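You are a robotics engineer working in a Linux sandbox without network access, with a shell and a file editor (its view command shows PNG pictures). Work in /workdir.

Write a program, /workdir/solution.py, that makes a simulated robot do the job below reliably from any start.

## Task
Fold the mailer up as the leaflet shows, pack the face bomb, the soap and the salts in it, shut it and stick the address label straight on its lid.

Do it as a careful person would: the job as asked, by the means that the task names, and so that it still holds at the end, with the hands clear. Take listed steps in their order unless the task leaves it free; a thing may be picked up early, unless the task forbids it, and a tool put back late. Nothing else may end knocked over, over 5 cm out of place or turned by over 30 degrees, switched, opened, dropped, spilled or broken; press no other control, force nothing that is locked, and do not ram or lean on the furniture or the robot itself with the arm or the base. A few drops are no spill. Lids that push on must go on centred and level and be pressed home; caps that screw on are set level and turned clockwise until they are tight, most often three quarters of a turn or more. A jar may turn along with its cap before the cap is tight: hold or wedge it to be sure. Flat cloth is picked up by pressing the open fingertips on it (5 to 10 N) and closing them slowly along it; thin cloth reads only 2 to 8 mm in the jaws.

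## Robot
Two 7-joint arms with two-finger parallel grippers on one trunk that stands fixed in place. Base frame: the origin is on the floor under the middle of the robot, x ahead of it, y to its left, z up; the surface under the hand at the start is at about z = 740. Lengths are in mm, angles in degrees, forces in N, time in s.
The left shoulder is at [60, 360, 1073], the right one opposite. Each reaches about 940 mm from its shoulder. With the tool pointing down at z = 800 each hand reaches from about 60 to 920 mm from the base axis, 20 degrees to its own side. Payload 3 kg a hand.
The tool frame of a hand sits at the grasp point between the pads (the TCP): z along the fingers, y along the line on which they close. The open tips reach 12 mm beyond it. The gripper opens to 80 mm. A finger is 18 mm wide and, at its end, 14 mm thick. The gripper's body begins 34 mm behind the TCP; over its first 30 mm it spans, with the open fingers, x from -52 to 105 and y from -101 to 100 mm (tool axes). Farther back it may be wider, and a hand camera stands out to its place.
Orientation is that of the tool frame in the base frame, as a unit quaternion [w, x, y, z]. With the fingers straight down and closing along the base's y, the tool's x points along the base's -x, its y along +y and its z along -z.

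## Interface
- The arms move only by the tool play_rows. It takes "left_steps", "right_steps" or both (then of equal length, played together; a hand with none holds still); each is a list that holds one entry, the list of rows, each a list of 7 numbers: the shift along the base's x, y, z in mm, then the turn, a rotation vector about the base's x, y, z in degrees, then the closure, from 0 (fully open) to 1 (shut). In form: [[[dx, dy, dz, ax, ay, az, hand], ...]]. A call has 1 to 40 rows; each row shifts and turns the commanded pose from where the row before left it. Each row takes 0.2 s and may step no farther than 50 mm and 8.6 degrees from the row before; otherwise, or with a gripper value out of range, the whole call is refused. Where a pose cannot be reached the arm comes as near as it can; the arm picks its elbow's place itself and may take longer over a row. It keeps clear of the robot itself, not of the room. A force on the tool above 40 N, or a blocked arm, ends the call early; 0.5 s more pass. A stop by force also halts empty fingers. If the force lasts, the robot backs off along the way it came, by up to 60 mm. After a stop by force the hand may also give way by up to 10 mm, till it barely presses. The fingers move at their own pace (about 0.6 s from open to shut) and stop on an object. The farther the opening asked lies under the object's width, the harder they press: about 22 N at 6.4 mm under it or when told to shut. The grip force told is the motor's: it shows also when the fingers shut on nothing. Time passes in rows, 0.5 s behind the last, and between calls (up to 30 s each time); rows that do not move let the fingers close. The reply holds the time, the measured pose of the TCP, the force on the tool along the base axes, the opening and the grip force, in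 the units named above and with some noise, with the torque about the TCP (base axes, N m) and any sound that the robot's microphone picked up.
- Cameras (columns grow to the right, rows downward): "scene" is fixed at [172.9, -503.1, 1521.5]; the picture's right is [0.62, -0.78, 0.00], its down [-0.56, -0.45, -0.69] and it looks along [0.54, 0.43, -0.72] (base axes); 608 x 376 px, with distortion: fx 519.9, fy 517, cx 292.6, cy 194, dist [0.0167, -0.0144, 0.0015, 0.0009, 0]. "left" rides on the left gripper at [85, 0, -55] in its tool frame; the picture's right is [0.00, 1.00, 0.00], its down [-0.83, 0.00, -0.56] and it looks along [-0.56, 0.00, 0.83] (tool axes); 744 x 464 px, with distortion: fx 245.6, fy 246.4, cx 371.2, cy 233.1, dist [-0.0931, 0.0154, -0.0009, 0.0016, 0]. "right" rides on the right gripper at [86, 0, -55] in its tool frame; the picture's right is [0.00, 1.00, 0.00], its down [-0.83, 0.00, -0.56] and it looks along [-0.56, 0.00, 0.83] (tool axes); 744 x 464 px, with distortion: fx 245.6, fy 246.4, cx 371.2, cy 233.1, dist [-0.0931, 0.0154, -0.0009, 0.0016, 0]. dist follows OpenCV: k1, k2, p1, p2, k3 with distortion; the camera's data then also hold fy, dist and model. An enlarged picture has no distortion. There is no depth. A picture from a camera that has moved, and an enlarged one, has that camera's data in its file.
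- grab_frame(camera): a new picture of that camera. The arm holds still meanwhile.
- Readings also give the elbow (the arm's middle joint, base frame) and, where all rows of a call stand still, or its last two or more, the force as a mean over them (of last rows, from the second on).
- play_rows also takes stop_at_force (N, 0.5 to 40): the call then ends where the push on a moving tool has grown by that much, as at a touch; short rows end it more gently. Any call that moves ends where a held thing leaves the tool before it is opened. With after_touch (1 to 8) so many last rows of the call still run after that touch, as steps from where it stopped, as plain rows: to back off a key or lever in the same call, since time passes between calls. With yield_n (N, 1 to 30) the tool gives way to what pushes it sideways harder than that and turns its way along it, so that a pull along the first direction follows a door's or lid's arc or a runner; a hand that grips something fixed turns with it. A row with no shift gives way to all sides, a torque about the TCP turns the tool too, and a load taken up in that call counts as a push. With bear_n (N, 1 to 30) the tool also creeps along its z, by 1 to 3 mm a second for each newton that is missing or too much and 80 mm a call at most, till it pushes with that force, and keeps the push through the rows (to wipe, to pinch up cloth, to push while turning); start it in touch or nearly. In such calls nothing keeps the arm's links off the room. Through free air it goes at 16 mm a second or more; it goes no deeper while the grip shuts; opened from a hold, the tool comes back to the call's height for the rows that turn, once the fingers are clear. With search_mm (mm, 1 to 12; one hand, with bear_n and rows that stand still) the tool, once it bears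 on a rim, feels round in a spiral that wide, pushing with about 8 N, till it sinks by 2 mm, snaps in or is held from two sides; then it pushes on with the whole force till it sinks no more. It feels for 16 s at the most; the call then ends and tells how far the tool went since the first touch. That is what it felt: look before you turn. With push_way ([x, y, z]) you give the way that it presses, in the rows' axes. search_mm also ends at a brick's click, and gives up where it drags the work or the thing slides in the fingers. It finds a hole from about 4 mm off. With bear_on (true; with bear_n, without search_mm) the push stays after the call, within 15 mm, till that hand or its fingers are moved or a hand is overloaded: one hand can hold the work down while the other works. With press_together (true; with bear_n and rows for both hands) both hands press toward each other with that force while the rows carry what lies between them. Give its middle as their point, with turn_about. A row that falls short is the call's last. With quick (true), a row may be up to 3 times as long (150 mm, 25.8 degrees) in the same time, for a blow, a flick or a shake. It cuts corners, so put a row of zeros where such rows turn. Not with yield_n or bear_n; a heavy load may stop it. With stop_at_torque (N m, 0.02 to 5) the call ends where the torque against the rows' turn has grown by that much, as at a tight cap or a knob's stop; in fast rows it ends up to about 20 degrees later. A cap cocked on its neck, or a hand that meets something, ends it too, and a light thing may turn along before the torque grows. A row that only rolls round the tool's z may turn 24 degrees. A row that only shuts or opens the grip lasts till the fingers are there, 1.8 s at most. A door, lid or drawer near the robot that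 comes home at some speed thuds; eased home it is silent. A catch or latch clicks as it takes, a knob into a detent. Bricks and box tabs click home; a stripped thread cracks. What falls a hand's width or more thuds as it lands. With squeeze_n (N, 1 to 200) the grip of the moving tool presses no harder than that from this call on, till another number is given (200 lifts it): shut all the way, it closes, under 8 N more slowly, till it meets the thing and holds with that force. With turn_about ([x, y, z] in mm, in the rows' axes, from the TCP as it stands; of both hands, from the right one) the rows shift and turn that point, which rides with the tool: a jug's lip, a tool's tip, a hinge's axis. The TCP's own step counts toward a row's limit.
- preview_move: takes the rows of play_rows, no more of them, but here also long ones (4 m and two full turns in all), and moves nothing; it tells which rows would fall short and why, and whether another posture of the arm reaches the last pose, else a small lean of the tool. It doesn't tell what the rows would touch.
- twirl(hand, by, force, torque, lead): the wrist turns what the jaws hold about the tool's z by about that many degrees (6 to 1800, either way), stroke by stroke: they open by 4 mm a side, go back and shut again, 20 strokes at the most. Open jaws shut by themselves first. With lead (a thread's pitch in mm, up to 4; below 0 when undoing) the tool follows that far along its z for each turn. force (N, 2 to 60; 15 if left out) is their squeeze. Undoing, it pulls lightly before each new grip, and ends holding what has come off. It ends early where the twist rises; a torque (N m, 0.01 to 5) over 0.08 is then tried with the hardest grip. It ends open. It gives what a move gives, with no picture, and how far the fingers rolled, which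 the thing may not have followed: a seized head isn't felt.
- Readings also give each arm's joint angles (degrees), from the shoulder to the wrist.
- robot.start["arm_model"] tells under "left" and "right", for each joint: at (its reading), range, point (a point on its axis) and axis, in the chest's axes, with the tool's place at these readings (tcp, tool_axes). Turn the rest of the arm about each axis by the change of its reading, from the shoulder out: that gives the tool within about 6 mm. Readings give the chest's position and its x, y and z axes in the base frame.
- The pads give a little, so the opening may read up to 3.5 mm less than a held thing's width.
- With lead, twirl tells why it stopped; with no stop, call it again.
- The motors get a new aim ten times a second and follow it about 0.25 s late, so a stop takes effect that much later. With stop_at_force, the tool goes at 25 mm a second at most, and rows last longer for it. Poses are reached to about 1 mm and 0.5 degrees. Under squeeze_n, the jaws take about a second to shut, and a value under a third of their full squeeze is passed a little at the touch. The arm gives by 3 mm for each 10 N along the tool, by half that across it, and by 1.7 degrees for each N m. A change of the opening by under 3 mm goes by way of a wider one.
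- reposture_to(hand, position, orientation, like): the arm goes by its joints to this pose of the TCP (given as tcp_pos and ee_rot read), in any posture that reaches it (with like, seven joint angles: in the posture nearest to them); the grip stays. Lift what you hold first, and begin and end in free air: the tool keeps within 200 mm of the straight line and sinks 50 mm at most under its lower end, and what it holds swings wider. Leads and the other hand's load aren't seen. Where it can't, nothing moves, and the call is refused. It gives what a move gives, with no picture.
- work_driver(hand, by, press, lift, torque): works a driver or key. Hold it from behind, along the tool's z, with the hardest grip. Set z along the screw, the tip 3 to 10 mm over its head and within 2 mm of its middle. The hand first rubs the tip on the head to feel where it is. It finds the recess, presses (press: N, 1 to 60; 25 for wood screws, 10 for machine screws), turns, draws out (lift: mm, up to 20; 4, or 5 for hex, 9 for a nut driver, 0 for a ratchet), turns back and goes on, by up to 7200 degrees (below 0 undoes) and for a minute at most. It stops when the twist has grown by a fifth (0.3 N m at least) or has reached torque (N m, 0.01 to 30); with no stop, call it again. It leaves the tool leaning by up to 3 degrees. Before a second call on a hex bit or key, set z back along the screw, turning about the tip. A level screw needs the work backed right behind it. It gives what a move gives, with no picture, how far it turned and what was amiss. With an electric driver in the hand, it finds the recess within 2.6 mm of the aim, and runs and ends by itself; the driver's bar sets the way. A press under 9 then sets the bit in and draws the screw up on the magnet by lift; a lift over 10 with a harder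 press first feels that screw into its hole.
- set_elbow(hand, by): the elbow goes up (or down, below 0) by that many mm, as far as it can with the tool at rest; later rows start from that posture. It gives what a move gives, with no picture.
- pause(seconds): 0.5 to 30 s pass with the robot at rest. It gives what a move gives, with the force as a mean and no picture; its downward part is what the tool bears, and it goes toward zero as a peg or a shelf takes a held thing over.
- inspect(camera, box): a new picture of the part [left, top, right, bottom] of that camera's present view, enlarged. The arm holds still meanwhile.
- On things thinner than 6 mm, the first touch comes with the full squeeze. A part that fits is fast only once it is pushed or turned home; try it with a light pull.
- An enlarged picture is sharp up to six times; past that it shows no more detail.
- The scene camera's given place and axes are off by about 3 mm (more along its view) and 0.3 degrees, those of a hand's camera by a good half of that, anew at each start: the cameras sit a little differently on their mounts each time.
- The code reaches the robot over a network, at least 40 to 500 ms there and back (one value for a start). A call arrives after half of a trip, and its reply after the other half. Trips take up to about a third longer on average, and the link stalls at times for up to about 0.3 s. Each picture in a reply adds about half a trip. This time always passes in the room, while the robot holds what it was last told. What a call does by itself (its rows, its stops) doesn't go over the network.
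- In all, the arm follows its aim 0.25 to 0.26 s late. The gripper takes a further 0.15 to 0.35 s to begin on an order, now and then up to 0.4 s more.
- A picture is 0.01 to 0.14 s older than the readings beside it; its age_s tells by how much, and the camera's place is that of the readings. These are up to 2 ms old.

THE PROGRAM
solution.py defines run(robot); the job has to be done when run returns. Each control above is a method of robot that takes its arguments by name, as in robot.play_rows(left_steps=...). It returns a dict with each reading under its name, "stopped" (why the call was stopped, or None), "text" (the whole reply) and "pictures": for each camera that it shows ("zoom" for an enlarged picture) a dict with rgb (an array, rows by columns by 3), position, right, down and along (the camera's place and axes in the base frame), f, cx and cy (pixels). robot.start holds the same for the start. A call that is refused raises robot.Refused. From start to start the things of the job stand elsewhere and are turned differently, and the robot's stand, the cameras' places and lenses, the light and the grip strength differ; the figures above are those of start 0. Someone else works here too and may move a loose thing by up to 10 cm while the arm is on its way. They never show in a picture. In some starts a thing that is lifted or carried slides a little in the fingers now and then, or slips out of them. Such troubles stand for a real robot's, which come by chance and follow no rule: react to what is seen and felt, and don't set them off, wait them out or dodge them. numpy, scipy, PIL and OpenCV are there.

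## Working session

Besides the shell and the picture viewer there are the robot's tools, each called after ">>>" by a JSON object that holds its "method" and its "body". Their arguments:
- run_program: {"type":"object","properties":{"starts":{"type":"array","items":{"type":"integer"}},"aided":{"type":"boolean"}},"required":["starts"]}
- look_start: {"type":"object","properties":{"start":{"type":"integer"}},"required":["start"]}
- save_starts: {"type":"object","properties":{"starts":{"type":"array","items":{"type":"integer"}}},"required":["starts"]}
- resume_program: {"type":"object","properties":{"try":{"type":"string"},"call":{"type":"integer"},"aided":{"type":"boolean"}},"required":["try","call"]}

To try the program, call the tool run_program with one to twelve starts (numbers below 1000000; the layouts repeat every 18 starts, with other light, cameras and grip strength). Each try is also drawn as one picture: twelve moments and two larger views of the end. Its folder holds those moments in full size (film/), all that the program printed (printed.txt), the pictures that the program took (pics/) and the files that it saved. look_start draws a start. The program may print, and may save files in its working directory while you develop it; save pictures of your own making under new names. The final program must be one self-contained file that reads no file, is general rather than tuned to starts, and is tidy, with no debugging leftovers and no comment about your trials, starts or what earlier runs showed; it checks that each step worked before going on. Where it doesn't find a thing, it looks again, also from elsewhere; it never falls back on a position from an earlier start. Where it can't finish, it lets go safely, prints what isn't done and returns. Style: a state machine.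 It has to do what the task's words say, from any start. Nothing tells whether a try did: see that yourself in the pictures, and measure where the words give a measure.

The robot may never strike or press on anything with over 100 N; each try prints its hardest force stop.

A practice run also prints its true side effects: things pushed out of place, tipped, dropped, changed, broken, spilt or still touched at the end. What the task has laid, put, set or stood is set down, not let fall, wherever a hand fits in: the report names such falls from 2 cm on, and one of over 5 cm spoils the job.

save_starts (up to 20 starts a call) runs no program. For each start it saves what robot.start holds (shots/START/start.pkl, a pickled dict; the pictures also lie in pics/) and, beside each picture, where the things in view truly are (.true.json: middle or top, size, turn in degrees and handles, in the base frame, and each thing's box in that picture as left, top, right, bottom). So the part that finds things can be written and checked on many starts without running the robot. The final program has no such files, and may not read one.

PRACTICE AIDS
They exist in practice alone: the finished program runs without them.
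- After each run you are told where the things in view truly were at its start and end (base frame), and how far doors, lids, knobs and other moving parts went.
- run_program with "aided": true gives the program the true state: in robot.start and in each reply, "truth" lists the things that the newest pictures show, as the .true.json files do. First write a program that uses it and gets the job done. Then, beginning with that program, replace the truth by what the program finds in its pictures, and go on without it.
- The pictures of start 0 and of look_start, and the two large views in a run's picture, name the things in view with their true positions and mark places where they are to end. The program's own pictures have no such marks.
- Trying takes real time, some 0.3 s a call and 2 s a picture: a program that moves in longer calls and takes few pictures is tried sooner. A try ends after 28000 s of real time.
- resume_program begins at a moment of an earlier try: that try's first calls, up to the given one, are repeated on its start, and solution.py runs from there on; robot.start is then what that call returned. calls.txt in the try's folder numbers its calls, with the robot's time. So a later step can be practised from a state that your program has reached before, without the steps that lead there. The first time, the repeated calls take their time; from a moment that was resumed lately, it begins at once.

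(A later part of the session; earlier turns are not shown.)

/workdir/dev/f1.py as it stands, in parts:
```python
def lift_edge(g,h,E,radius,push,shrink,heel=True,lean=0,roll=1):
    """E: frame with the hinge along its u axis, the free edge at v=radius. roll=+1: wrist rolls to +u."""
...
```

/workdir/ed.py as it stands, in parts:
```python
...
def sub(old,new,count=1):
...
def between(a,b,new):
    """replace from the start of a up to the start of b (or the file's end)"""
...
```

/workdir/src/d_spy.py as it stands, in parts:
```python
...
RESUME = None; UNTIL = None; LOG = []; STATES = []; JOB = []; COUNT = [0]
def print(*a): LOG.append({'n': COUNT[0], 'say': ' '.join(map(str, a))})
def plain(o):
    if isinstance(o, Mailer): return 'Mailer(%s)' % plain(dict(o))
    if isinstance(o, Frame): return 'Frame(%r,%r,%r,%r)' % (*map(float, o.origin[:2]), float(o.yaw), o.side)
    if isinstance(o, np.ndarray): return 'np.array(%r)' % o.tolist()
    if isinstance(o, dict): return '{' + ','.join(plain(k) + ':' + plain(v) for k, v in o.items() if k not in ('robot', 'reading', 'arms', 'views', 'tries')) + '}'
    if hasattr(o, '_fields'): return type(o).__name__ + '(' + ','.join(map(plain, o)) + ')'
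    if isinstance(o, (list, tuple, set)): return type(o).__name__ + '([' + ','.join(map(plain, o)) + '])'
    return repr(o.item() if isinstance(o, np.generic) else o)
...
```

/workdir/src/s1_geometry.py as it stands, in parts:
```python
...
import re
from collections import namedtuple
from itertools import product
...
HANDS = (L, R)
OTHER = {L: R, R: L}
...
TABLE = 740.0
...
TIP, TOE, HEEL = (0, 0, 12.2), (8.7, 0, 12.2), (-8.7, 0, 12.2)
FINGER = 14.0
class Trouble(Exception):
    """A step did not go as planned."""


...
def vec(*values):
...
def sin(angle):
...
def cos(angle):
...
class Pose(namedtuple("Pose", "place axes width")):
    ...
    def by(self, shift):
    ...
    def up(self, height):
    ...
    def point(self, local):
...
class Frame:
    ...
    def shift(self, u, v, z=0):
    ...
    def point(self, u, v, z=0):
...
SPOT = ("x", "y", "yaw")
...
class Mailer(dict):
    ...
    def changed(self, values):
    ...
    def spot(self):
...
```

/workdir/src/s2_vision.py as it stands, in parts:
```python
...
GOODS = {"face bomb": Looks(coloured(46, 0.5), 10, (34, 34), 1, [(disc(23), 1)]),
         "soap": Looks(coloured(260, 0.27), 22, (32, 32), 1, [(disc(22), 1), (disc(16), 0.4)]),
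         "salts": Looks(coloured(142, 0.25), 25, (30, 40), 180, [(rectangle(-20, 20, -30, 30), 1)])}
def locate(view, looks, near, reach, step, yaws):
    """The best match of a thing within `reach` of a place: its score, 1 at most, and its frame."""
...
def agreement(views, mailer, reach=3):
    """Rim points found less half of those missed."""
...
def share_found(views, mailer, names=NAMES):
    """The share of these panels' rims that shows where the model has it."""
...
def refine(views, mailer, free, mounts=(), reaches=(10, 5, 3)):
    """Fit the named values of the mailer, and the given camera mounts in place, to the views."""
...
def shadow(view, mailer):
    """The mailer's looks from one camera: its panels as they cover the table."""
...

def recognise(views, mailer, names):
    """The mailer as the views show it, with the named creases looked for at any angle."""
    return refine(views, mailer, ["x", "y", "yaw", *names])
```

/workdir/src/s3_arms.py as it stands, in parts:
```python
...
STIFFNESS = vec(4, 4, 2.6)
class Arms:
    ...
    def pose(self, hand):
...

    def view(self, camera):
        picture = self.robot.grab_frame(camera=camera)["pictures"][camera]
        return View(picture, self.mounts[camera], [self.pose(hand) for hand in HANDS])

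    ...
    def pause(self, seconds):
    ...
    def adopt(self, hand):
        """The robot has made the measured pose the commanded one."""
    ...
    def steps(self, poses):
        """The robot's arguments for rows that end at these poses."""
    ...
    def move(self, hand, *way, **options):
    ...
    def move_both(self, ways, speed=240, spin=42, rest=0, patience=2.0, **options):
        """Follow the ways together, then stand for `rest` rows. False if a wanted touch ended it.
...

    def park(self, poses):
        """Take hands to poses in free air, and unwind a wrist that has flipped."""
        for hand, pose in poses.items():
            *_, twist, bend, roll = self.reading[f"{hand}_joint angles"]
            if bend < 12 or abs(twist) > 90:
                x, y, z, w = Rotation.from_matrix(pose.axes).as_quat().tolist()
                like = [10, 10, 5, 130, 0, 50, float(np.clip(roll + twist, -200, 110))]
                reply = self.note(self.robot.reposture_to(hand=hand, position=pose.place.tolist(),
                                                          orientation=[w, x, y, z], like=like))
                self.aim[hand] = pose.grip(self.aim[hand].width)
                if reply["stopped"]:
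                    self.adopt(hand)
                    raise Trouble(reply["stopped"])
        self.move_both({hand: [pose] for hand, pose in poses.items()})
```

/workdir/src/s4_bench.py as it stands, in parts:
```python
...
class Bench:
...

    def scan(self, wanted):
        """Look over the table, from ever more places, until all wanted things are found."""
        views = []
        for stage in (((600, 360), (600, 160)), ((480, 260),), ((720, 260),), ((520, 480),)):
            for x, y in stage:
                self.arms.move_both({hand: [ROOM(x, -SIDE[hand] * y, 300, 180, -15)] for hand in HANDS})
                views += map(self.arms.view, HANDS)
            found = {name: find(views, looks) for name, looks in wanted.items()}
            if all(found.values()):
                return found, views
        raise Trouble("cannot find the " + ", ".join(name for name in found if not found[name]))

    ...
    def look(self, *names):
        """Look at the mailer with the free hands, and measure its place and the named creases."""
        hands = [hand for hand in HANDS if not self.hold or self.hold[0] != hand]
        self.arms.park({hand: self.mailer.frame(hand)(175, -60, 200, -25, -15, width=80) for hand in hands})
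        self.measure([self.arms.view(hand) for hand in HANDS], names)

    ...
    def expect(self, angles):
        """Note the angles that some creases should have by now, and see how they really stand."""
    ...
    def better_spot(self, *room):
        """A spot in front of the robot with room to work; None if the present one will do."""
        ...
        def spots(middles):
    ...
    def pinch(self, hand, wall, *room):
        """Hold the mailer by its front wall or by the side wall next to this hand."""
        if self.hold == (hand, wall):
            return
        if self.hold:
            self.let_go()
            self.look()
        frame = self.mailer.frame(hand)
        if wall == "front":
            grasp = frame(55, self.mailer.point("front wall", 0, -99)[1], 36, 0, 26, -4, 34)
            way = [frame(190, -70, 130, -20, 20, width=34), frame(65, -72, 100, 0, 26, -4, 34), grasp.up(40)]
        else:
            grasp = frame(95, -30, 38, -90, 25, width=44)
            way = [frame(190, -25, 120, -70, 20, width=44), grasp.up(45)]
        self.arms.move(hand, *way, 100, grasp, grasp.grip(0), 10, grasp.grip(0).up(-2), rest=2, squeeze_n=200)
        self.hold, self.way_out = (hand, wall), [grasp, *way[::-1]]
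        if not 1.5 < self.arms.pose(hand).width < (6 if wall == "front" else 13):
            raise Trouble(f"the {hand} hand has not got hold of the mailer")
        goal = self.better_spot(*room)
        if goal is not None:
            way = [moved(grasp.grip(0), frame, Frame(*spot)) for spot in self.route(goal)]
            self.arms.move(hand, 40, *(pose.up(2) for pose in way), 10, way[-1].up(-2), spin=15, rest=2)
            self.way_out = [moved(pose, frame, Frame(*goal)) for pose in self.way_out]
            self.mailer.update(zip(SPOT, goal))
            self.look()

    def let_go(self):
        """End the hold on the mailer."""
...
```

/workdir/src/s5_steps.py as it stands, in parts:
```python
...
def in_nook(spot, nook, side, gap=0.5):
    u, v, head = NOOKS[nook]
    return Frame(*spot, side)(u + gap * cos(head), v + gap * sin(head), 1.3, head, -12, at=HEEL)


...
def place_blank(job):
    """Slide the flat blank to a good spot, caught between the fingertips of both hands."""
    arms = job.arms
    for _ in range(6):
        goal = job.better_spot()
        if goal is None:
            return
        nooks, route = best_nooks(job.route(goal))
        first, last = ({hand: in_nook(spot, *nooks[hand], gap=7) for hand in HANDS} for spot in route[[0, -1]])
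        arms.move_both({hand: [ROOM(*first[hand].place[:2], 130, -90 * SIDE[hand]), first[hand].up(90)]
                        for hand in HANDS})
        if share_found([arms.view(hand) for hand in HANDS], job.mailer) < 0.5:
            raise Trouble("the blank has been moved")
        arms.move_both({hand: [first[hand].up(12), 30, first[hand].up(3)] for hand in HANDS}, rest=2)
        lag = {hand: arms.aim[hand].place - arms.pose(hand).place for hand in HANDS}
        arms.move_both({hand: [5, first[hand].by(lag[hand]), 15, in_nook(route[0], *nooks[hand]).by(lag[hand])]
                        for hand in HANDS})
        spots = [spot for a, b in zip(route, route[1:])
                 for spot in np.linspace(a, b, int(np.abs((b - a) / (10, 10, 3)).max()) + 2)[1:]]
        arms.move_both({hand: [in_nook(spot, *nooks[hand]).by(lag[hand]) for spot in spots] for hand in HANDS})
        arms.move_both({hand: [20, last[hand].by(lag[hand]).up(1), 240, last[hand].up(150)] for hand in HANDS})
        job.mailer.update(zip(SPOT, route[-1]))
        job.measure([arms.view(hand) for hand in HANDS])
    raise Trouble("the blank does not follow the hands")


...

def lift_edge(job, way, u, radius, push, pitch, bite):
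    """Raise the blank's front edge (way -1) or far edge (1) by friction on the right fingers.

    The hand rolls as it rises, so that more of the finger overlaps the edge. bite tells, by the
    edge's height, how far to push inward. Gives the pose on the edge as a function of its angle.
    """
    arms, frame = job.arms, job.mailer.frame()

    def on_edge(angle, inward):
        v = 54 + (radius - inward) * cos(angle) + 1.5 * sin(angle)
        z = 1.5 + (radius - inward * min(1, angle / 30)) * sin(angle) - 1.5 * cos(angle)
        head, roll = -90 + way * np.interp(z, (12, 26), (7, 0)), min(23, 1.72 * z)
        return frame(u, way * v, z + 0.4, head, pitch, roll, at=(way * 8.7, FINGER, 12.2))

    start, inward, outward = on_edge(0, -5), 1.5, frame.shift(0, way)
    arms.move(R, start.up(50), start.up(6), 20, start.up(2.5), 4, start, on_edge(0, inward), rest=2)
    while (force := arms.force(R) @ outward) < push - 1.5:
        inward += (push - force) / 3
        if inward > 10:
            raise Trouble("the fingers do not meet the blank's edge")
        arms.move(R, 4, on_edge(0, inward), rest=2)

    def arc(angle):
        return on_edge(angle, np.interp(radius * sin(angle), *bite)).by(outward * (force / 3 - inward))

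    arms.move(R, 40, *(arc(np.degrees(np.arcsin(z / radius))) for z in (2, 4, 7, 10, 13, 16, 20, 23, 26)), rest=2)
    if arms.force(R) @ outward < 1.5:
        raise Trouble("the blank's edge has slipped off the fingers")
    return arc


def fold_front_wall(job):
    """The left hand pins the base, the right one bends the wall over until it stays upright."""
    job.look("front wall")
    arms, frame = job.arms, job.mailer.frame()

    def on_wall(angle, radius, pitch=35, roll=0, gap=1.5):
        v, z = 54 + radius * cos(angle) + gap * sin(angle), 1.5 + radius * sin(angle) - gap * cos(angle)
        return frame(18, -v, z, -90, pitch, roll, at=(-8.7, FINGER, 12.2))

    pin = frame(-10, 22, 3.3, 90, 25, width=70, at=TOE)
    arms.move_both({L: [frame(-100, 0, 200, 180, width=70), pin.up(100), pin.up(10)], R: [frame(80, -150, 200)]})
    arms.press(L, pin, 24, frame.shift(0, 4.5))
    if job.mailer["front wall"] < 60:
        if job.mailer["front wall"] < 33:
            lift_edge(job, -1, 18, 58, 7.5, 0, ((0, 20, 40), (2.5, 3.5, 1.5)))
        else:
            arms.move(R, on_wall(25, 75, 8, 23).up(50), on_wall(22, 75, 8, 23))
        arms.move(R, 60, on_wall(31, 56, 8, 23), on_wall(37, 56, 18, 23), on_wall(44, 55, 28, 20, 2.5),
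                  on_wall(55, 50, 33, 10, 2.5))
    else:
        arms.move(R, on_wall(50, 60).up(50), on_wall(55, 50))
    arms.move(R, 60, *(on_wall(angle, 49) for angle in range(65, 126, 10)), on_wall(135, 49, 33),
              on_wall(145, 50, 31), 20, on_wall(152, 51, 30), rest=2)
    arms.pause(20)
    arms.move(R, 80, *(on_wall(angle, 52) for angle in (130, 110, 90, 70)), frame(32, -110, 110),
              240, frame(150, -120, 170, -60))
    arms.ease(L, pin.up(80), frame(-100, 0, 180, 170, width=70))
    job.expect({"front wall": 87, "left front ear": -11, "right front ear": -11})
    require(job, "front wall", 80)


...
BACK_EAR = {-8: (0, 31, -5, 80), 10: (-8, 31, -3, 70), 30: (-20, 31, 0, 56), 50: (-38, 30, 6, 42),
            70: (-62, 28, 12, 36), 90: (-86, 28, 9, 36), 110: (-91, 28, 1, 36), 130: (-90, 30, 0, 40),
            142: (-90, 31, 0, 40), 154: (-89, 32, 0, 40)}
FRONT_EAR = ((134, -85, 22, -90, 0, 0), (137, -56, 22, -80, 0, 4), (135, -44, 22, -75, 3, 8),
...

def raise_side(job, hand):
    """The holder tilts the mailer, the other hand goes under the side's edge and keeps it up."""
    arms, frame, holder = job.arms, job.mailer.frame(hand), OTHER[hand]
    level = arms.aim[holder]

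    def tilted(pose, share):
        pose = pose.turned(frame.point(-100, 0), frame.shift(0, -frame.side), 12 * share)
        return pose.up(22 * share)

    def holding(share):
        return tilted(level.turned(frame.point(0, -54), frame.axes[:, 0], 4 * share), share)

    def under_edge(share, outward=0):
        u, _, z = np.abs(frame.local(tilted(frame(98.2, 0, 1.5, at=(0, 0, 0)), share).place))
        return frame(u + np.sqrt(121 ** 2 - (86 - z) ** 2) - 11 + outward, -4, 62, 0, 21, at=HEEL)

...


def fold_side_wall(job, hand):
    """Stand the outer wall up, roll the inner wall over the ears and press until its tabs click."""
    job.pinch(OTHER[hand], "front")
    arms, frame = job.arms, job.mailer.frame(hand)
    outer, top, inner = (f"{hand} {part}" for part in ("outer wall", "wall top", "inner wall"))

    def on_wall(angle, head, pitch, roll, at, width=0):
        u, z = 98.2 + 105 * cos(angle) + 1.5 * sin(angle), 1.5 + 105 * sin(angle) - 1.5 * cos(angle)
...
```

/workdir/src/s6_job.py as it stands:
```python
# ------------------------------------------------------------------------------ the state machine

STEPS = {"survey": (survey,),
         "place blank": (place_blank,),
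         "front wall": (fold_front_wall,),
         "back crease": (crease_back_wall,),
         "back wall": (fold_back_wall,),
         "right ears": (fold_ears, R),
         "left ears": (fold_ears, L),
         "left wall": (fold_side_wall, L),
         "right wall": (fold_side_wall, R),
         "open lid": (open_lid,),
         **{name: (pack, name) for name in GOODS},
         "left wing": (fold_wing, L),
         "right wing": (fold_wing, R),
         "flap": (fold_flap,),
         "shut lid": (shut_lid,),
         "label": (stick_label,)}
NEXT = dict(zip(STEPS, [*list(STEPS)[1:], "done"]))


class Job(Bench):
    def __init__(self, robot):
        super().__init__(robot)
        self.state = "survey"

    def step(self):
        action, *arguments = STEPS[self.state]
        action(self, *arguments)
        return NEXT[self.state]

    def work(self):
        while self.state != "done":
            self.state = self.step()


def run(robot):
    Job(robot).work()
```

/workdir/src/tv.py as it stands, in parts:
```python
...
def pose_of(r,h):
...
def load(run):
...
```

View /workdir/pics/m.png

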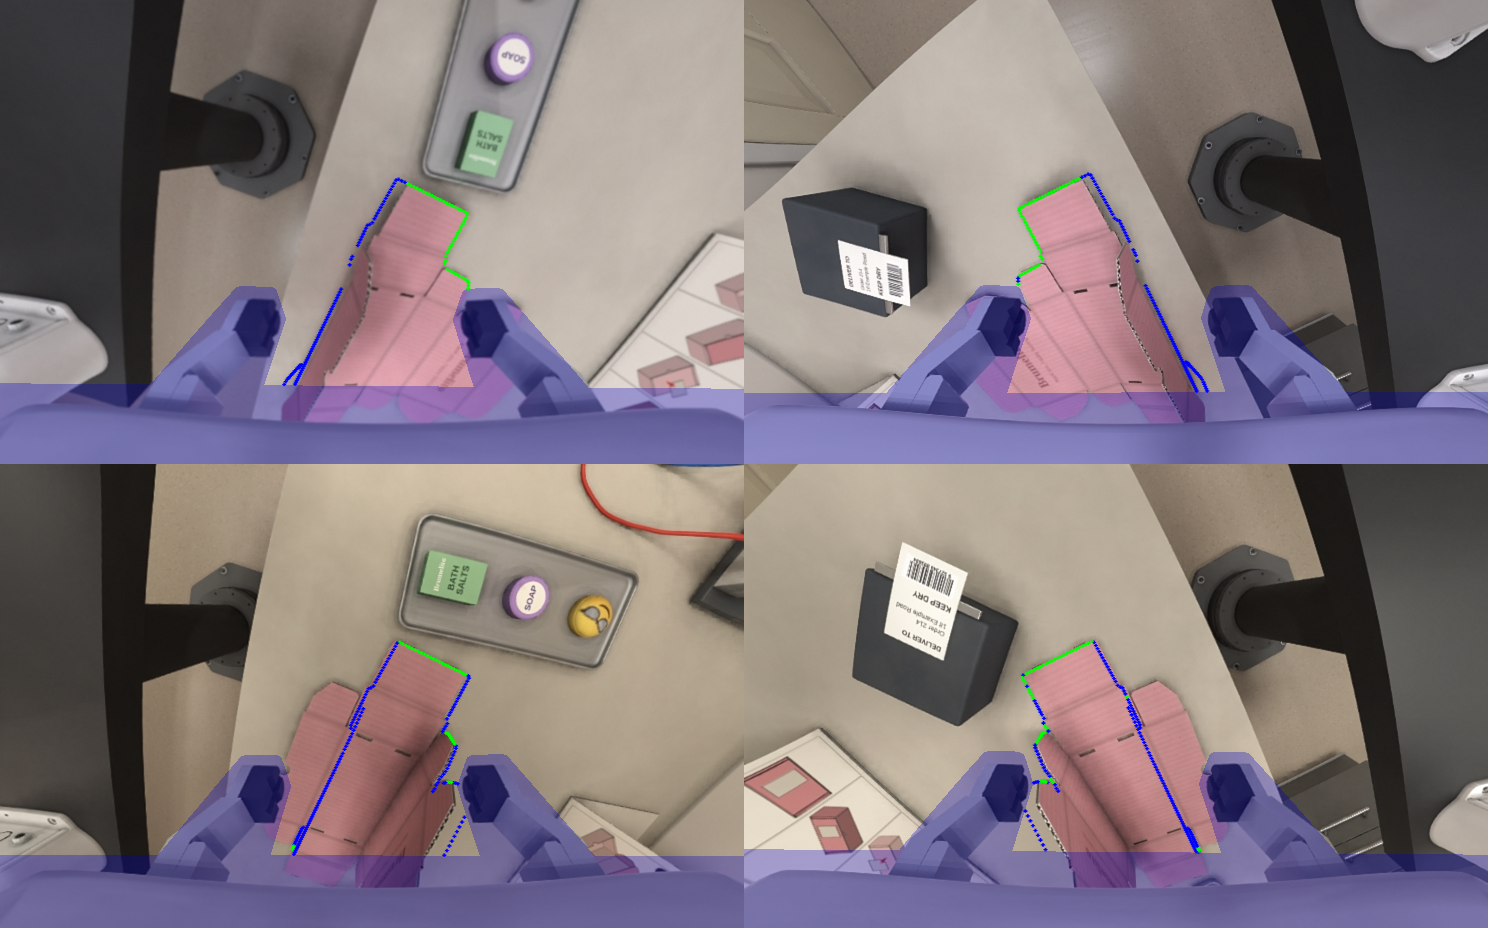

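```bash
cd /workdir; python3 - <<'E'
from ed import *
sub("(175, -60, 200, -25, -15, width=80)","(160, -60, 250, -25, 18, width=80)")
between("def recognise(views",None,'''def recognise(views, mailer, names):
    """The mailer as the views show it, with the named creases looked for at any angle."""
    def search(guess):
        def merit(angle):
            doubt = min(abs(angle - mailer[name]) / 4, 6)
            return agreement(views, guess.changed({name: angle}), 4) - doubt

        guess = refine(views, guess, SPOT)
        for span in (120, 12):
            for name in names:
                angles = guess[name] + np.arange(-span, span + 1, 3)
                guess[name] = max(angles[(angles > -50) & (angles < 135)], key=merit, default=mailer[name])
            guess = refine(views, guess, [*SPOT, *names], reaches=(7, 3))
        return guess

    guesses = [search(mailer)]
    if share_found(views, guesses[0]) < 0.6:
        for view in views:
            _, frame = locate(view, shadow(view, mailer), mailer.spot(), 130, 4, mailer["yaw"] + np.arange(-42, 43, 3))
            guesses.append(search(mailer.changed(zip(SPOT, (*frame.origin[:2], frame.yaw)))))
    return max(guesses, key=lambda guess: agreement(views, guess))
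''')
between("def lift_edge(job","def fold_front_wall",'''def lift_edge(job, way, u, radius, push, stages):
    """Raise the blank's front edge (way -1) or far edge (1) by friction on the right fingers.

    The hand rolls as it rises, so that more of the finger overlaps the edge. Each stage is an
    angle of the edge and a pitch of the hand; after each, the push is brought back to `push`.
    """
    arms, frame = job.arms, job.mailer.frame()

    def on_edge(angle, pitch, inward):
        v = 54 + (radius - inward) * cos(angle) + 1.5 * sin(angle)
        z = 1.5 + (radius - inward * min(1, angle / 30)) * sin(angle) - 1.5 * cos(angle)
        head, roll = -90 + way * np.interp(z, (12, 26), (7, 0)), min(23, 1.72 * z)
        return frame(u, way * v, z + 0.4, head, pitch, roll, at=(way * 8.7, FINGER, 12.2))

    lean = stages[0][1]
    start, inward, outward = on_edge(0, lean, -5), 1.5, frame.shift(0, way)
    arms.move(R, start.up(50), start.up(6), 20, start.up(2.5), 4, start, on_edge(0, lean, inward), rest=2)
    while (force := arms.force(R) @ outward) < push - 1.5:
        inward += (push - force) / 3
        if inward > 10:
            raise Trouble("the fingers do not meet the blank's edge")
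        arms.move(R, 4, on_edge(0, lean, inward), rest=2)
    rise = [(np.degrees(np.arcsin(z / radius)), lean) for z in (2, 4, 7, 10, 13, 16)]
    for stage in stages:
        inward += (push - force) / 3.5
        arms.move(R, 40, *(on_edge(*step, inward) for step in (*rise, stage)), rest=2)
        rise, force = [], arms.force(R) @ frame.shift(0, way * cos(stage[0]), sin(stage[0]))
        if np.linalg.norm(arms.force(R)) < 1.5:
            raise Trouble("the blank's edge has slipped off the fingers")


''')
E
grep -n "far\|def " dev/f1.py | head -40; sed -n '/def back_crease/,/^def /p' dev/f1.py | head -30
```

```text
1:def lift_edge(g,h,E,radius,push,shrink,heel=True,lean=0,roll=1):
3:    def at(a,inward,dz=0):
20:def front_wall(g):
30:    def at(a,r,pitch=0,roll=0,gap=0): return M(U-14,-54-r*cos(a)-(1.5+gap)*sin(a),1.5+r*sin(a)-(1.5+gap)*cos(a),-90,pitch,roll,at=(-8.7,14,12.2))
37:def side_hold(g,h,side):
40:def back_lift(g):
55:def back_over(g):
57:    def at(a,r,pitch=0,drop=0,u=U): return M(u,54+r*cos(a)+1.5*sin(a),1.5+r*sin(a)-1.5*cos(a)-drop,pitch=pitch,at=TOE)
65:def back_leave(g):
68:def pinch_front(g,h,side):
73:def ears(g,h,side,first=False):
87:def side_wall(g,h,side):
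89:    def on(a,r,head,pitch,roll,at,w=0): return M(98.2+r*cos(a)+1.5*sin(a),-4,1.5+r*sin(a)-1.5*cos(a),head,pitch,roll,w,at)
108:def unpinch(g,h,side):
111:def lid_back(g,h,side):
```

```bash
cd /workdir; python3 - <<'E'
from ed import *
between("def lift_edge(job","def fold_front_wall",'''def lift_edge(job, way, u, radius, push, pitch, bite):
    """Raise the blank's front edge (way -1) or far edge (1) by friction on the right fingers.

    The hand rolls as it rises, so that more of the finger overlaps the edge. bite tells, by the
    edge's height, how far to push inward. Gives the pose on the edge as a function of its angle.
    """
    arms, frame = job.arms, job.mailer.frame()

    def on_edge(angle, inward, pitch=pitch):
        v = 54 + (radius - inward) * cos(angle) + 1.5 * sin(angle)
        z = 1.5 + (radius - inward * min(1, angle / 30)) * sin(angle) - 1.5 * cos(angle)
        head, roll = -90 + way * np.interp(z, (12, 26), (7, 0)), min(23, 1.72 * z)
        return frame(u, way * v, z + 0.4, head, pitch, roll, at=(way * 8.7, FINGER, 12.2))

    start, inward, outward = on_edge(0, -5), 1.5, frame.shift(0, way)
    arms.move(R, start.up(50), start.up(6), 20, start.up(2.5), rest=2)
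    lag = arms.lag(R)[2]
    arms.move(R, 4, start.up(lag), on_edge(0, inward).up(lag), rest=2)
    while (force := arms.force(R) @ outward) < push - 1.5:
        inward += (push - force) / 3
        if inward > 10:
            raise Trouble("the fingers do not meet the blank's edge")
        arms.move(R, 4, on_edge(0, inward).up(lag), rest=2)

    def arc(angle, *lean):
        return on_edge(angle, np.interp(radius * sin(angle), *bite), *lean).by(outward * (force / 3 - inward)).up(lag)

    arms.move(R, 40, *(arc(np.degrees(np.arcsin(z / radius))) for z in (2, 4, 7, 10, 13, 16, 20, 23, 26)), rest=2)
    if arms.force(R) @ outward < 1.5:
        raise Trouble("the blank's edge has slipped off the fingers")
    return arc


''')
sub('''    def view(self, camera):''','''    def lag(self, hand):
        """How far the hand has fallen short of its commanded place."""
        return self.aim[hand].place - self.pose(hand).place

    def view(self, camera):''')
sub("lag = {hand: arms.aim[hand].place - arms.pose(hand).place for hand in HANDS}","lag = {hand: arms.lag(hand) for hand in HANDS}")
between('''    if job.mailer["front wall"] < 60:''','''    arms.move(R, 60, *(on_wall(angle, 49)''','''    angle = job.mailer["front wall"]
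    if angle < 25:
        arc, slack = lift_edge(job, -1, 18, 58, 7.5, 0, ((0, 20, 40), (2.5, 3.0, 1.5))), 0
        for stage in ((30, 6), (34, 13), (38, 20), (44, 28)):
            slack += (arms.force(R) @ frame.shift(0, -1) - 8) / 3.5
            arms.move(R, 40, arc(*stage).by(frame.shift(0, -min(slack, 4))), rest=2)
            if arms.force(R) @ frame.shift(0, -1) < 1.5:
                raise Trouble("the front wall has slipped off the fingers")
        arms.move(R, 60, on_wall(55, 50, 33, 10, 2.5))
    else:
        under = on_wall(min(angle, 70) - 12, 54, 30, gap=4)
        arms.move(R, under.by(frame.shift(0, -25, 50)), 80, under.by(frame.shift(0, -10)), 40, under)
''')
sub('''    arms.pause(20)
    arms.move(R, 80, *(on_wall(angle, 52)''','''    if np.linalg.norm(arms.force(R)) > 2.5:
        arms.pause(20)
    arms.move(R, 80, *(on_wall(angle, 52)''')
sub("v + gap * sin(head), 1.3, head, -12, at=HEEL)","v + gap * sin(head), 1.5, head, -12, at=HEEL)")
sub('''        arms.move_both({hand: [in_nook(spot, *nooks[hand]).by(lag[hand]) for spot in spots] for hand in HANDS})
''','''        for k in range(0, len(spots), 8):
            arms.move_both({hand: [in_nook(spot, *nooks[hand]).by(lag[hand]) for spot in spots[k:k + 8]]
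                            for hand in HANDS})
            for hand in HANDS:
                lag[hand][2] += np.clip(arms.lag(hand)[2] - lag[hand][2], -0.3, 0.6)
''')
E
sed -n 1,200p runs/065_start14/calls.txt | sed -n 28,36p; cd src; cat > t6.py <<'E'
from tv import *
for r in('65_14','65_12','65_10'):
  for e in load(r):
    if 'left_tcp_pos' in e and 18<e['n']<35 and e['where'][-2][0]=='place_blank' or 'left_tcp_pos' in e and r=='65_14' and e['n']==32: print(r,e['n'],[round(pose_of(e,h).point(HEEL)[2]-740,1) for h in HANDS],[vec(*e[h+'_tcp_pos'][:2]) for h in HANDS],e['right_joint angles'])
E
python3 t6.py | sed 's/np.float64//g;s/array//g' | cut -c1-160
```

```text
28 45.3 s grab_frame
29 47.4 s play_rows
30 49.5 s play_rows
31 50.8 s play_rows
32 51.7 s play_rows
33 54.3 s play_rows
65_14 19 [(5.4), (4.6)] [([759.5,  99.1]), ([ 464.9, -169.1])] [10.6, 26.6, 13.3, 137.0, -26.1, 29.7, -8.3]
65_14 20 [(0.2), (1.8)] [([754.9,  95.3]), ([ 470.8, -163. ])] [11.1, 27.8, 13.3, 135.3, -26.0, 30.3, -8.1]
65_14 21 [(0.2), (1.5)] [([464.8,  30.6]), ([ 692.6, -281.1])] [-10.6, 44.6, 17.8, 107.3, -47.0, 28.4, -96.6]
65_14 22 [(1.0), (1.4)] [([428.5, -17.7]), ([ 736.2, -251.1])] [-11.5, 51.2, 22.2, 97.3, -47.6, 30.7, -114.0]
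65_14 23 [(151.8), (150.9)] [([424.6, -13.3]), ([ 741.5, -252.6])] [-18.1, 36.1, 31.6, 101.0, -37.0, 42.3, -122.8]
65_14 26 [(91.3), (91.0)] [([745.5,  44.6]), ([ 533.7, -293.2])] [-12.2, 16.9, 21.2, 133.9, -20.1, 42.1, -19.9]
65_14 29 [(4.4), (4.5)] [([745.1,  44.8]), ([ 533.1, -292.6])] [-9.8, 30.0, 17.0, 131.0, -30.4, 33.5, -11.9]
65_14 30 [(1.1), (1.2)] [([742.,  38.]), ([ 539.2, -288.2])] [-9.2, 31.1, 16.9, 129.5, -30.4, 33.9, -11.7]
65_14 31 [(1.3), (0.5)] [([727.8,  51.1]), ([ 553.6, -295.1])] [-9.8, 32.5, 16.9, 127.0, -31.9, 35.1, -16.5]
65_14 32 [(1.2), (0.7)] [([728.8,  48.9]), ([ 558.6, -294. ])] [-9.7, 32.9, 17.0, 126.0, -31.7, 35.5, -16.7]
65_14 33 [(1.1), (0.2)] [([669. ,  82.4]), ([ 624. , -298.1])] [-10.1, 39.3, 17.7, 114.3, -36.8, 39.4, -34.6]
65_12 19 [(5.4), (4.6)] [([792.9,  28.5]), ([ 548.9, -285.3])] [4.6, 30.1, 4.5, 128.4, -15.5, 32.8, -16.7]
65_12 20 [(0.5), (1.7)] [([790.2,  23.1]), ([ 553.7, -280.8])] [5.0, 31.2, 4.5, 127.1, -15.4, 33.1, -16.4]
65_12 21 [(1.1), (0.8)] [([469.8,  37. ]), ([ 733.6, -240.6])] [-0.6, 50.4, 13.5, 93.4, -36.4, 38.1, -83.5]
65_12 22 [(151.2), (152.4)] [([462.9,  41.6]), ([ 736. , -247.2])] [-5.0, 34.5, 19.2, 97.1, -29.3, 49.7, -90.5]
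65_10 19 [(4.9), (4.4)] [([513.3, 104.4]), ([ 558.8, -249.5])] [14.7, 29.8, -3.1, 132.4, -35.1, 17.2, -73.7]
65_10 20 [(0.5), (0.7)] [([517.,  98.]), ([ 557.2, -245.9])] [15.3, 30.4, -3.3, 132.2, -35.4, 16.9, -73.0]
65_10 21 [(0.7), (0.8)] [([493.1, 145. ]), ([ 597.7, -185.7])] [15.5, 35.4, 1.9, 121.9, -35.0, 21.8, -80.6]
65_10 22 [(152.4), (150.0)] [([487.3, 151.2]), ([ 599.4, -190.2])] [9.0, 15.6, 10.2, 126.2, -24.1, 36.5, -92.3]
```

```bash
cd /workdir; sed -n 68,86p dev/f1.py; cat dev/geo.py | head -60
```

```text
def pinch_front(g,h,side):
    M=g.frame().mirror(side); hold=M(55,-56.5,36,0,26,-4,w=34)
    g.go(h,M(150,-75,100,0,26,-4,w=34),M(55,-75,96,0,26,-4,w=34),hold.up(40),100,hold); g.go(h,hold.grip(0)); g.go(h,10,hold.grip(0).up(-2),rest=2); g.show('pinch',h)
BACK_EAR=[(185,100,55,-42,34,28),(138,100,36,-42,34,28),(141,74,36,-50,35,29),(141,56,36,-62,31,31),(138,38,36,-75,25,32),(131,24,36,-85,23,31),(123,18,37,-97,28,14),(109,19,38,-97,31,8),(95,20,38,-97,31,8),(79,27,37,-98,29,9),(68,40,36,-100,26,9)]
FRONT_EAR=[(134,-85,80,-90,0,0),(134,-85,22,-90,0,0),(137,-56,22,-80,0,4),(135,-44,22,-75,0,8),(128,-30,22,-70,0,12),(117,-20,22,-70,0,14),(103,-16,22,-75,0,14),(88,-18,23,-82,0,14),(74,-29,24,-90,0,14)]
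def ears(g,h,side,first=False):
    M=g.frame().mirror(side); P=[M(*p) for p in BACK_EAR]
    g.go(h,M(230,0,140,-80,25))
    if first: g.go(h,M(70,5,140,-90,30,10),80,M(70,97,140,-90,30,10),240,M(70,10,130,-90,30,10))
    g.go(h,M(200,20,100,-60,30,20),P[0],80,P[1])
    g.go(h,*P[2:],v=60)
    g.pause(8); g.show('held',h)
    g.go(h,*P[9:6:-1],M(135,15,72,-90,30,10),M(134,-30,80,-90,10,5),v=80); g.show('free',h)
    P=[M(*p) for p in FRONT_EAR]
    g.go(h,P[0],100,P[1],60,*P[2:])
    g.pause(8); g.show('held',h)
    g.go(h,*P[7:3:-1],M(135,-25,85),v=80); g.grab(h); g.show('free',h)
    g.go(h,M(97,30,80,-95,30),40,M(97,32,62,-95,30),15,M(97,26,55,-95,31),M(96,18,49,-95,33),M(96,14,45,-95,33),rest=2); g.show('stood',h); g.pause(10)
    g.go(h,30,M(96,14,62,-95,33),240,M(95,0,80,-95,33),M(150,-25,100)); g.grab(h,'e'); g.show()
"""local geometry: blank panels, hand SDF, clearance, drawing"""
import numpy as np, cv2
from scipy.spatial.transform import Rotation as Rot
def V(*a): return np.array(a,float)
def rot(ax,deg):
    a={'x':(1,0,0),'y':(0,1,0),'z':(0,0,1)}[ax] if isinstance(ax,str) else ax
    a=np.array(a,float); return Rot.from_rotvec(a/np.linalg.norm(a)*np.radians(deg)).as_matrix()
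def rect(u0,u1,v0,v1): return [(u0,v0),(u1,v0),(u1,v1),(u0,v1)]
PAN={'base':(None,None,0,rect(-98.2,98.2,-54,54)),
 'front':('base',(0,-1),54,rect(-95,95,-112,-54)),'back':('base',(0,1),54,rect(-95,95,54,112)),
 'lid':('back',(0,1),112,rect(-87,87,112,216.5)),
 'flap':('lid',(0,1),216.5,[(-82.5,216.5),(82.5,216.5),(82.5,248),(77,262),(62.5,268),(-62.5,268),(-77,262),(-82.5,248)])}
for s,n in((1,'R'),(-1,'L')):
    m=lambda P,t=1:[(s*u,t*v) for u,v in P]
    ear=[(95,57),(141,57),(145,61),(144.5,94),(119,108),(95,110)]
    PAN['fe'+n]=('front',(s,0),95,m(ear,-1)); PAN['be'+n]=('back',(s,0),95,m(ear))
    PAN['wing'+n]=('lid',(s,0),87,m([(87,115),(95,116),(103,119),(111,125),(120,134),(129,147),(136,159),(136,193),(87,210)]))
    PAN['out'+n]=('base',(s,0),98.2,m(rect(98.2,156.2,-55.5,55.5)))
    PAN['top'+n]=('out'+n,(s,0),156.2,m(rect(156.2,163,-51.5,51.5)))
    PAN['in'+n]=('top'+n,(s,0),163,m(rect(163,219,-48.3,48.3)))
def places(A):
    T={}
    for n,(p,d,h,_) in PAN.items():
        if p is None: T[n]=(np.eye(3),V(0,0,1.5)); continue
        R=rot((d[1],-d[0],0),A.get(n,0)); c=V(d[0]*h,d[1]*h,0); Rp,tp=T[p]
        T[n]=(Rp@R,tp+Rp@(c-R@c))
    return T
def _samp(P,st=3):
    P=np.array(P,'f'); g=[(u,v) for u in np.arange(P[:,0].min(),P[:,0].max(),st) for v in np.arange(P[:,1].min(),P[:,1].max(),st) if cv2.pointPolygonTest(P,(float(u),float(v)),False)>0]
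    for a,b in zip(P,np.roll(P,-1,0)): g+=list(np.linspace(a,b,int(np.linalg.norm(a-b)/1.5)+2))
    return np.c_[np.array(g),np.zeros(len(g))]
SAMP={n:_samp(p[3]) for n,p in PAN.items()}
def cloud(A): return {n:SAMP[n]@R.T+t for n,(R,t) in places(A).items()}
from scipy.spatial import ConvexHull
import itertools,functools
def box(x,y,z): return list(itertools.product(x,y,z))
def cyl(r,z): return [(r*np.cos(t),r*np.sin(t),k) for t in np.arange(12)*np.pi/6 for k in z]
@functools.lru_cache(None)
def parts(w):
    P={'body':box((-20,20),(-101,101),(-34,))+box((-24,24),(-101,101),(-45,-90))+box((-31,31),(-40,40),(-64,-105)),
       'bbox':box((-52,-30),(-17,17),(-45,-80)),
       'cam':[(x,y,z) for y in(-13,13) for x,z in((99,-49),(113,-69),(92,-83),(78,-63))],
       'stub':box((-60,-15),(15,75),(-112,-145)),'brk':box((30,92),(-12,12),(-66,-84)),'l7':cyl(45,(-105,-160)),'l6':cyl(55,(-160,-270))}
    for s in(1,-1): P['f%+d'%s]=[(x,s*(w/2+y),z) for x in(-8.7,8.7) for y,z in((0,12.2),(14,12.2),(26,-23),(26,-34),(0,-34))]
    return {k:(np.array(p,float),np.unique(ConvexHull(p).equations.round(5),axis=0)) for k,p in P.items()}
def orient(head,pitch=0,roll=0): return rot('z',head)@rot('y',pitch)@rot('x',-roll)@np.diag([1.,-1,-1])
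def pose(u,v,z,head,pitch=0,roll=0,w=0,at=(0,0,12.2)):
    R=orient(head,pitch,roll); return V(u,v,z)-R@V(*at),R,w
def sd(H,pts):
    q=(pts-H[0])@H[1]; return {k:(q@E[:,:3].T+E[:,3]).max(1).min() for k,(_,E) in parts(round(H[2])).items()}
def hpts(H):
    out=[]
    for P,_ in parts(round(H[2])).values():
        i,j=np.triu_indices(len(P),1); out+=[P[i]*t+P[j]*(1-t) for t in np.linspace(0,1,9)]
    return np.vstack(out)@H[1].T+H[0]
def near(H,A,lim=8,other=None):
    out=[]
    for n,c in cloud(A).items(): out+=[(d-1.5,k,n) for k,d in sd(H,c).items() if d-1.5<lim]
    for k,(P,_) in parts(round(H[2])).items():
        z=(P@H[1].T+H[0])[:,2].min()
```

```bash
cd /workdir; python3 - <<'E'
from ed import *
sub('''    """A step did not go as planned."""
''','''    """A step did not go as planned. back_to names an earlier step that has to be done again."""

    def __init__(self, message, back_to=None):
        super().__init__(message)
        self.back_to = back_to
''')
sub("from collections import namedtuple","from collections import Counter, namedtuple")
sub("v + gap * sin(head), 1.5, head, -12, at=HEEL)","v + gap * sin(head), 1.8, head, -12, at=HEEL)")
between("        for k in range(0, len(spots), 8):","        arms.move_both({hand: [20, last","""        for k in range(0, len(spots), 5):
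            for hand in HANDS:
                lag[hand][2] += np.clip(arms.lag(hand)[2] - lag[hand][2], -0.4, 1)
            arms.move_both({hand: [in_nook(spot, *nooks[hand]).by(lag[hand]) for spot in spots[k:k + 5]]
                            for hand in HANDS})
""")
sub("""110: (-91, 28, 1, 36), 130: (-90, 30, 0, 40),
            142: (-90, 31, 0, 40), 154: (-89, 32, 0, 40)}""","""110: (-91, 28, 4, 30), 130: (-90, 30, 3, 20),
            142: (-90, 31, 4, 20), 154: (-89, 32, 5, 20)}""")
sub('''grasp = frame(55, self.mailer''','''grasp = frame(62, self.mailer''')
sub('''def raise_side(job, hand):''','''def square_back_wall(job, hand):
    """Pull the back wall upright by pressing down on its ear."""
    arms, frame = job.arms, job.mailer.frame(hand)
    arms.move(hand, frame(150, -25, 110, -90, 20), frame(97, 30, 80, -95, 30), 40, frame(97, 32, 62, -95, 30),
              15, frame(97, 26, 55, -95, 31), frame(96, 18, 49, -95, 33), frame(96, 14, 45, -95, 33))
    arms.pause(10)
    arms.move(hand, 30, frame(96, 14, 62, -95, 33), 240, frame(95, 0, 80, -95, 33), frame(150, -25, 100))
    job.expect({"back wall": 86})


def raise_side(job, hand):''')
sub('''    job.pinch(OTHER[hand], "front")
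    arms, frame = job.arms, job.mailer.frame(hand)
    outer,''','''    job.pinch(OTHER[hand], "front")
    if job.mailer["back wall"] < 85:
        square_back_wall(job, hand)
    arms, frame = job.arms, job.mailer.frame(hand)
    outer,''')
sub('''    job.look("front wall")
    arms, frame''','''    job.look("front wall")
    if job.mailer["front wall"] < 10 and job.better_spot() is not None:
        place_blank(job)
    arms, frame''')
sub('''    def park(self, poses):''','''    def back_off(self, hand):
        """Get a hand clear of whatever it is at: back along its fingers, then up."""
        self.adopt(hand)
        pose = self.aim[hand]
        if pose.place[2] < TABLE + 220:
            back = pose.by(-45 * pose.axes[:, 2])
            self.move(hand, 15, pose.by(self.force(hand) / STIFFNESS), 60, back,
                      150, back.up(TABLE + 240 - back.place[2]), patience=5)

    def park(self, poses):''')
open('/workdir/src/s6_job.py','w').write('''# ------------------------------------------------------------------------------ the state machine

# A step's action with its arguments, and the creases that a failed attempt may leave at any angle.
Step = namedtuple("Step", "action arguments creases", defaults=((), ()))
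BACK = ("back wall", "lid", "flap")
STEPS = {"survey": Step(survey),
         "place blank": Step(place_blank),
         "front wall": Step(fold_front_wall, (), ["front wall"]),
         "back crease": Step(crease_back_wall, (), BACK),
         "back wall": Step(fold_back_wall, (), BACK),
         **{f"{hand} ears": Step(fold_ears, [hand], ["back wall", f"{hand} back ear", f"{hand} front ear"])
            for hand in (R, L)},
         **{f"{hand} wall": Step(fold_side_wall, [hand], ["back wall", *side_panels(hand)]) for hand in HANDS},
         "open lid": Step(open_lid, (), ["lid"]),
         **{name: Step(pack, [name]) for name in GOODS},
         **{f"{hand} wing": Step(fold_wing, [hand], ["lid", f"{hand} wing"]) for hand in HANDS},
         "flap": Step(fold_flap, (), ["lid", "flap"]),
         "shut lid": Step(shut_lid, (), ["lid", "flap"]),
         "label": Step(stick_label)}
NEXT = dict(zip(STEPS, [*list(STEPS)[1:], "done"]))
MOST_FAILURES = 5


class Job(Bench):
    """Goes through the steps. After a failure it clears the hands, looks, and tries again."""

    def __init__(self, robot):
        super().__init__(robot)
        self.state = self.pending = "survey"
        self.failures = Counter()

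    def work(self):
        while self.state not in ("done", "stopped"):
            self.state = self.step()

    def step(self):
        """Do what the present state asks for, and give the next one."""
        try:
            if self.state == "recover":
                self.clear_hands()
                if self.mailer:
                    self.look(*STEPS[self.pending].creases)
                return self.pending
            if self.state == "give up":
                names = list(STEPS)
                print("Not done:", ", ".join(names[names.index(self.pending):]))
                self.clear_hands()
                self.let_go()
                return "stopped"
            STEPS[self.state].action(self, *STEPS[self.state].arguments)
            return NEXT[self.state]
        except (Trouble, self.arms.robot.Refused) as trouble:
            print(f"{self.state}: {trouble}")
            if self.state == "give up":
                return "stopped"
            if self.state in STEPS:
                self.pending = getattr(trouble, "back_to", None) or self.state
            self.failures[self.state] += 1
            return "recover" if self.failures[self.state] < MOST_FAILURES else "give up"

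    def clear_hands(self):
        """Take the working hand away. The other one keeps its hold if that is still good."""
        for hand in self.free_hands():
            self.arms.back_off(hand)
        if self.hold and self.arms.pose(self.hold[0]).width < 1.5:
            self.let_go()


def run(robot):
    Job(robot).work()
''')
sub('''        hands = [hand for hand in HANDS if not self.hold or self.hold[0] != hand]
        self.arms.park({hand: self.mailer.frame(hand)(160, -60, 250, -25, 18, width=80) for hand in hands})''','''        self.arms.park({hand: self.mailer.frame(hand)(160, -60, 250, -25, 18, width=80)
                        for hand in self.free_hands()})''')
sub('''    def scan(self, wanted):''','''    def free_hands(self):
        return [hand for hand in HANDS if not self.hold or self.hold[0] != hand]

    def scan(self, wanted):''')
sub('''def square_back_wall(''','''def side_panels(hand):
    return [f"{hand} {part}" for part in ("outer wall", "wall top", "inner wall")]


def square_back_wall(''')
sub('''(f"{hand} {part}" for part in ("outer wall", "wall top", "inner wall"))''','side_panels(hand)')
s=open('src/d_spy.py').read()
s=s.replace("'views', 'tries'","'failures'").replace("' '.join(map(str, a))}","' '.join(map(str, a))[:420 if a[0] == 'EXC' else 130]}")
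open('src/d_spy.py','w').write(s)
s=open('log').read()
s=s.replace("elif on: print(e['n'],e['say'])","elif on: print('!%d'%e['n'],re.sub(r' \\(the readings.*','',e['say']),end=' ' if brief else '\\n')")
s=s.replace("if aided and abs(k[n]-m[n])>4","if aided and abs(k[n]-m[n])>4 and e['n']-fresh.get(n,0)<3 else '?' if aided and e['n']-fresh.get(n,0)>=3")
s=s.replace("m=None; seen={}","m=None; fresh={}; seen={}").replace("        o=''\n","        o=''\n        for t in e.get('truth') or []: fresh[t['name'][7:].replace('tuck ','').replace('lid wing','wing')]=e['n']\n").replace("(not brief or e['call']=='grab_frame')","(not brief or e['call']=='grab_frame' or 'park' in dict(e['where']))")
open('log','w').write(s)
E
./mk "=open lid"
```

```text
(no output)
```

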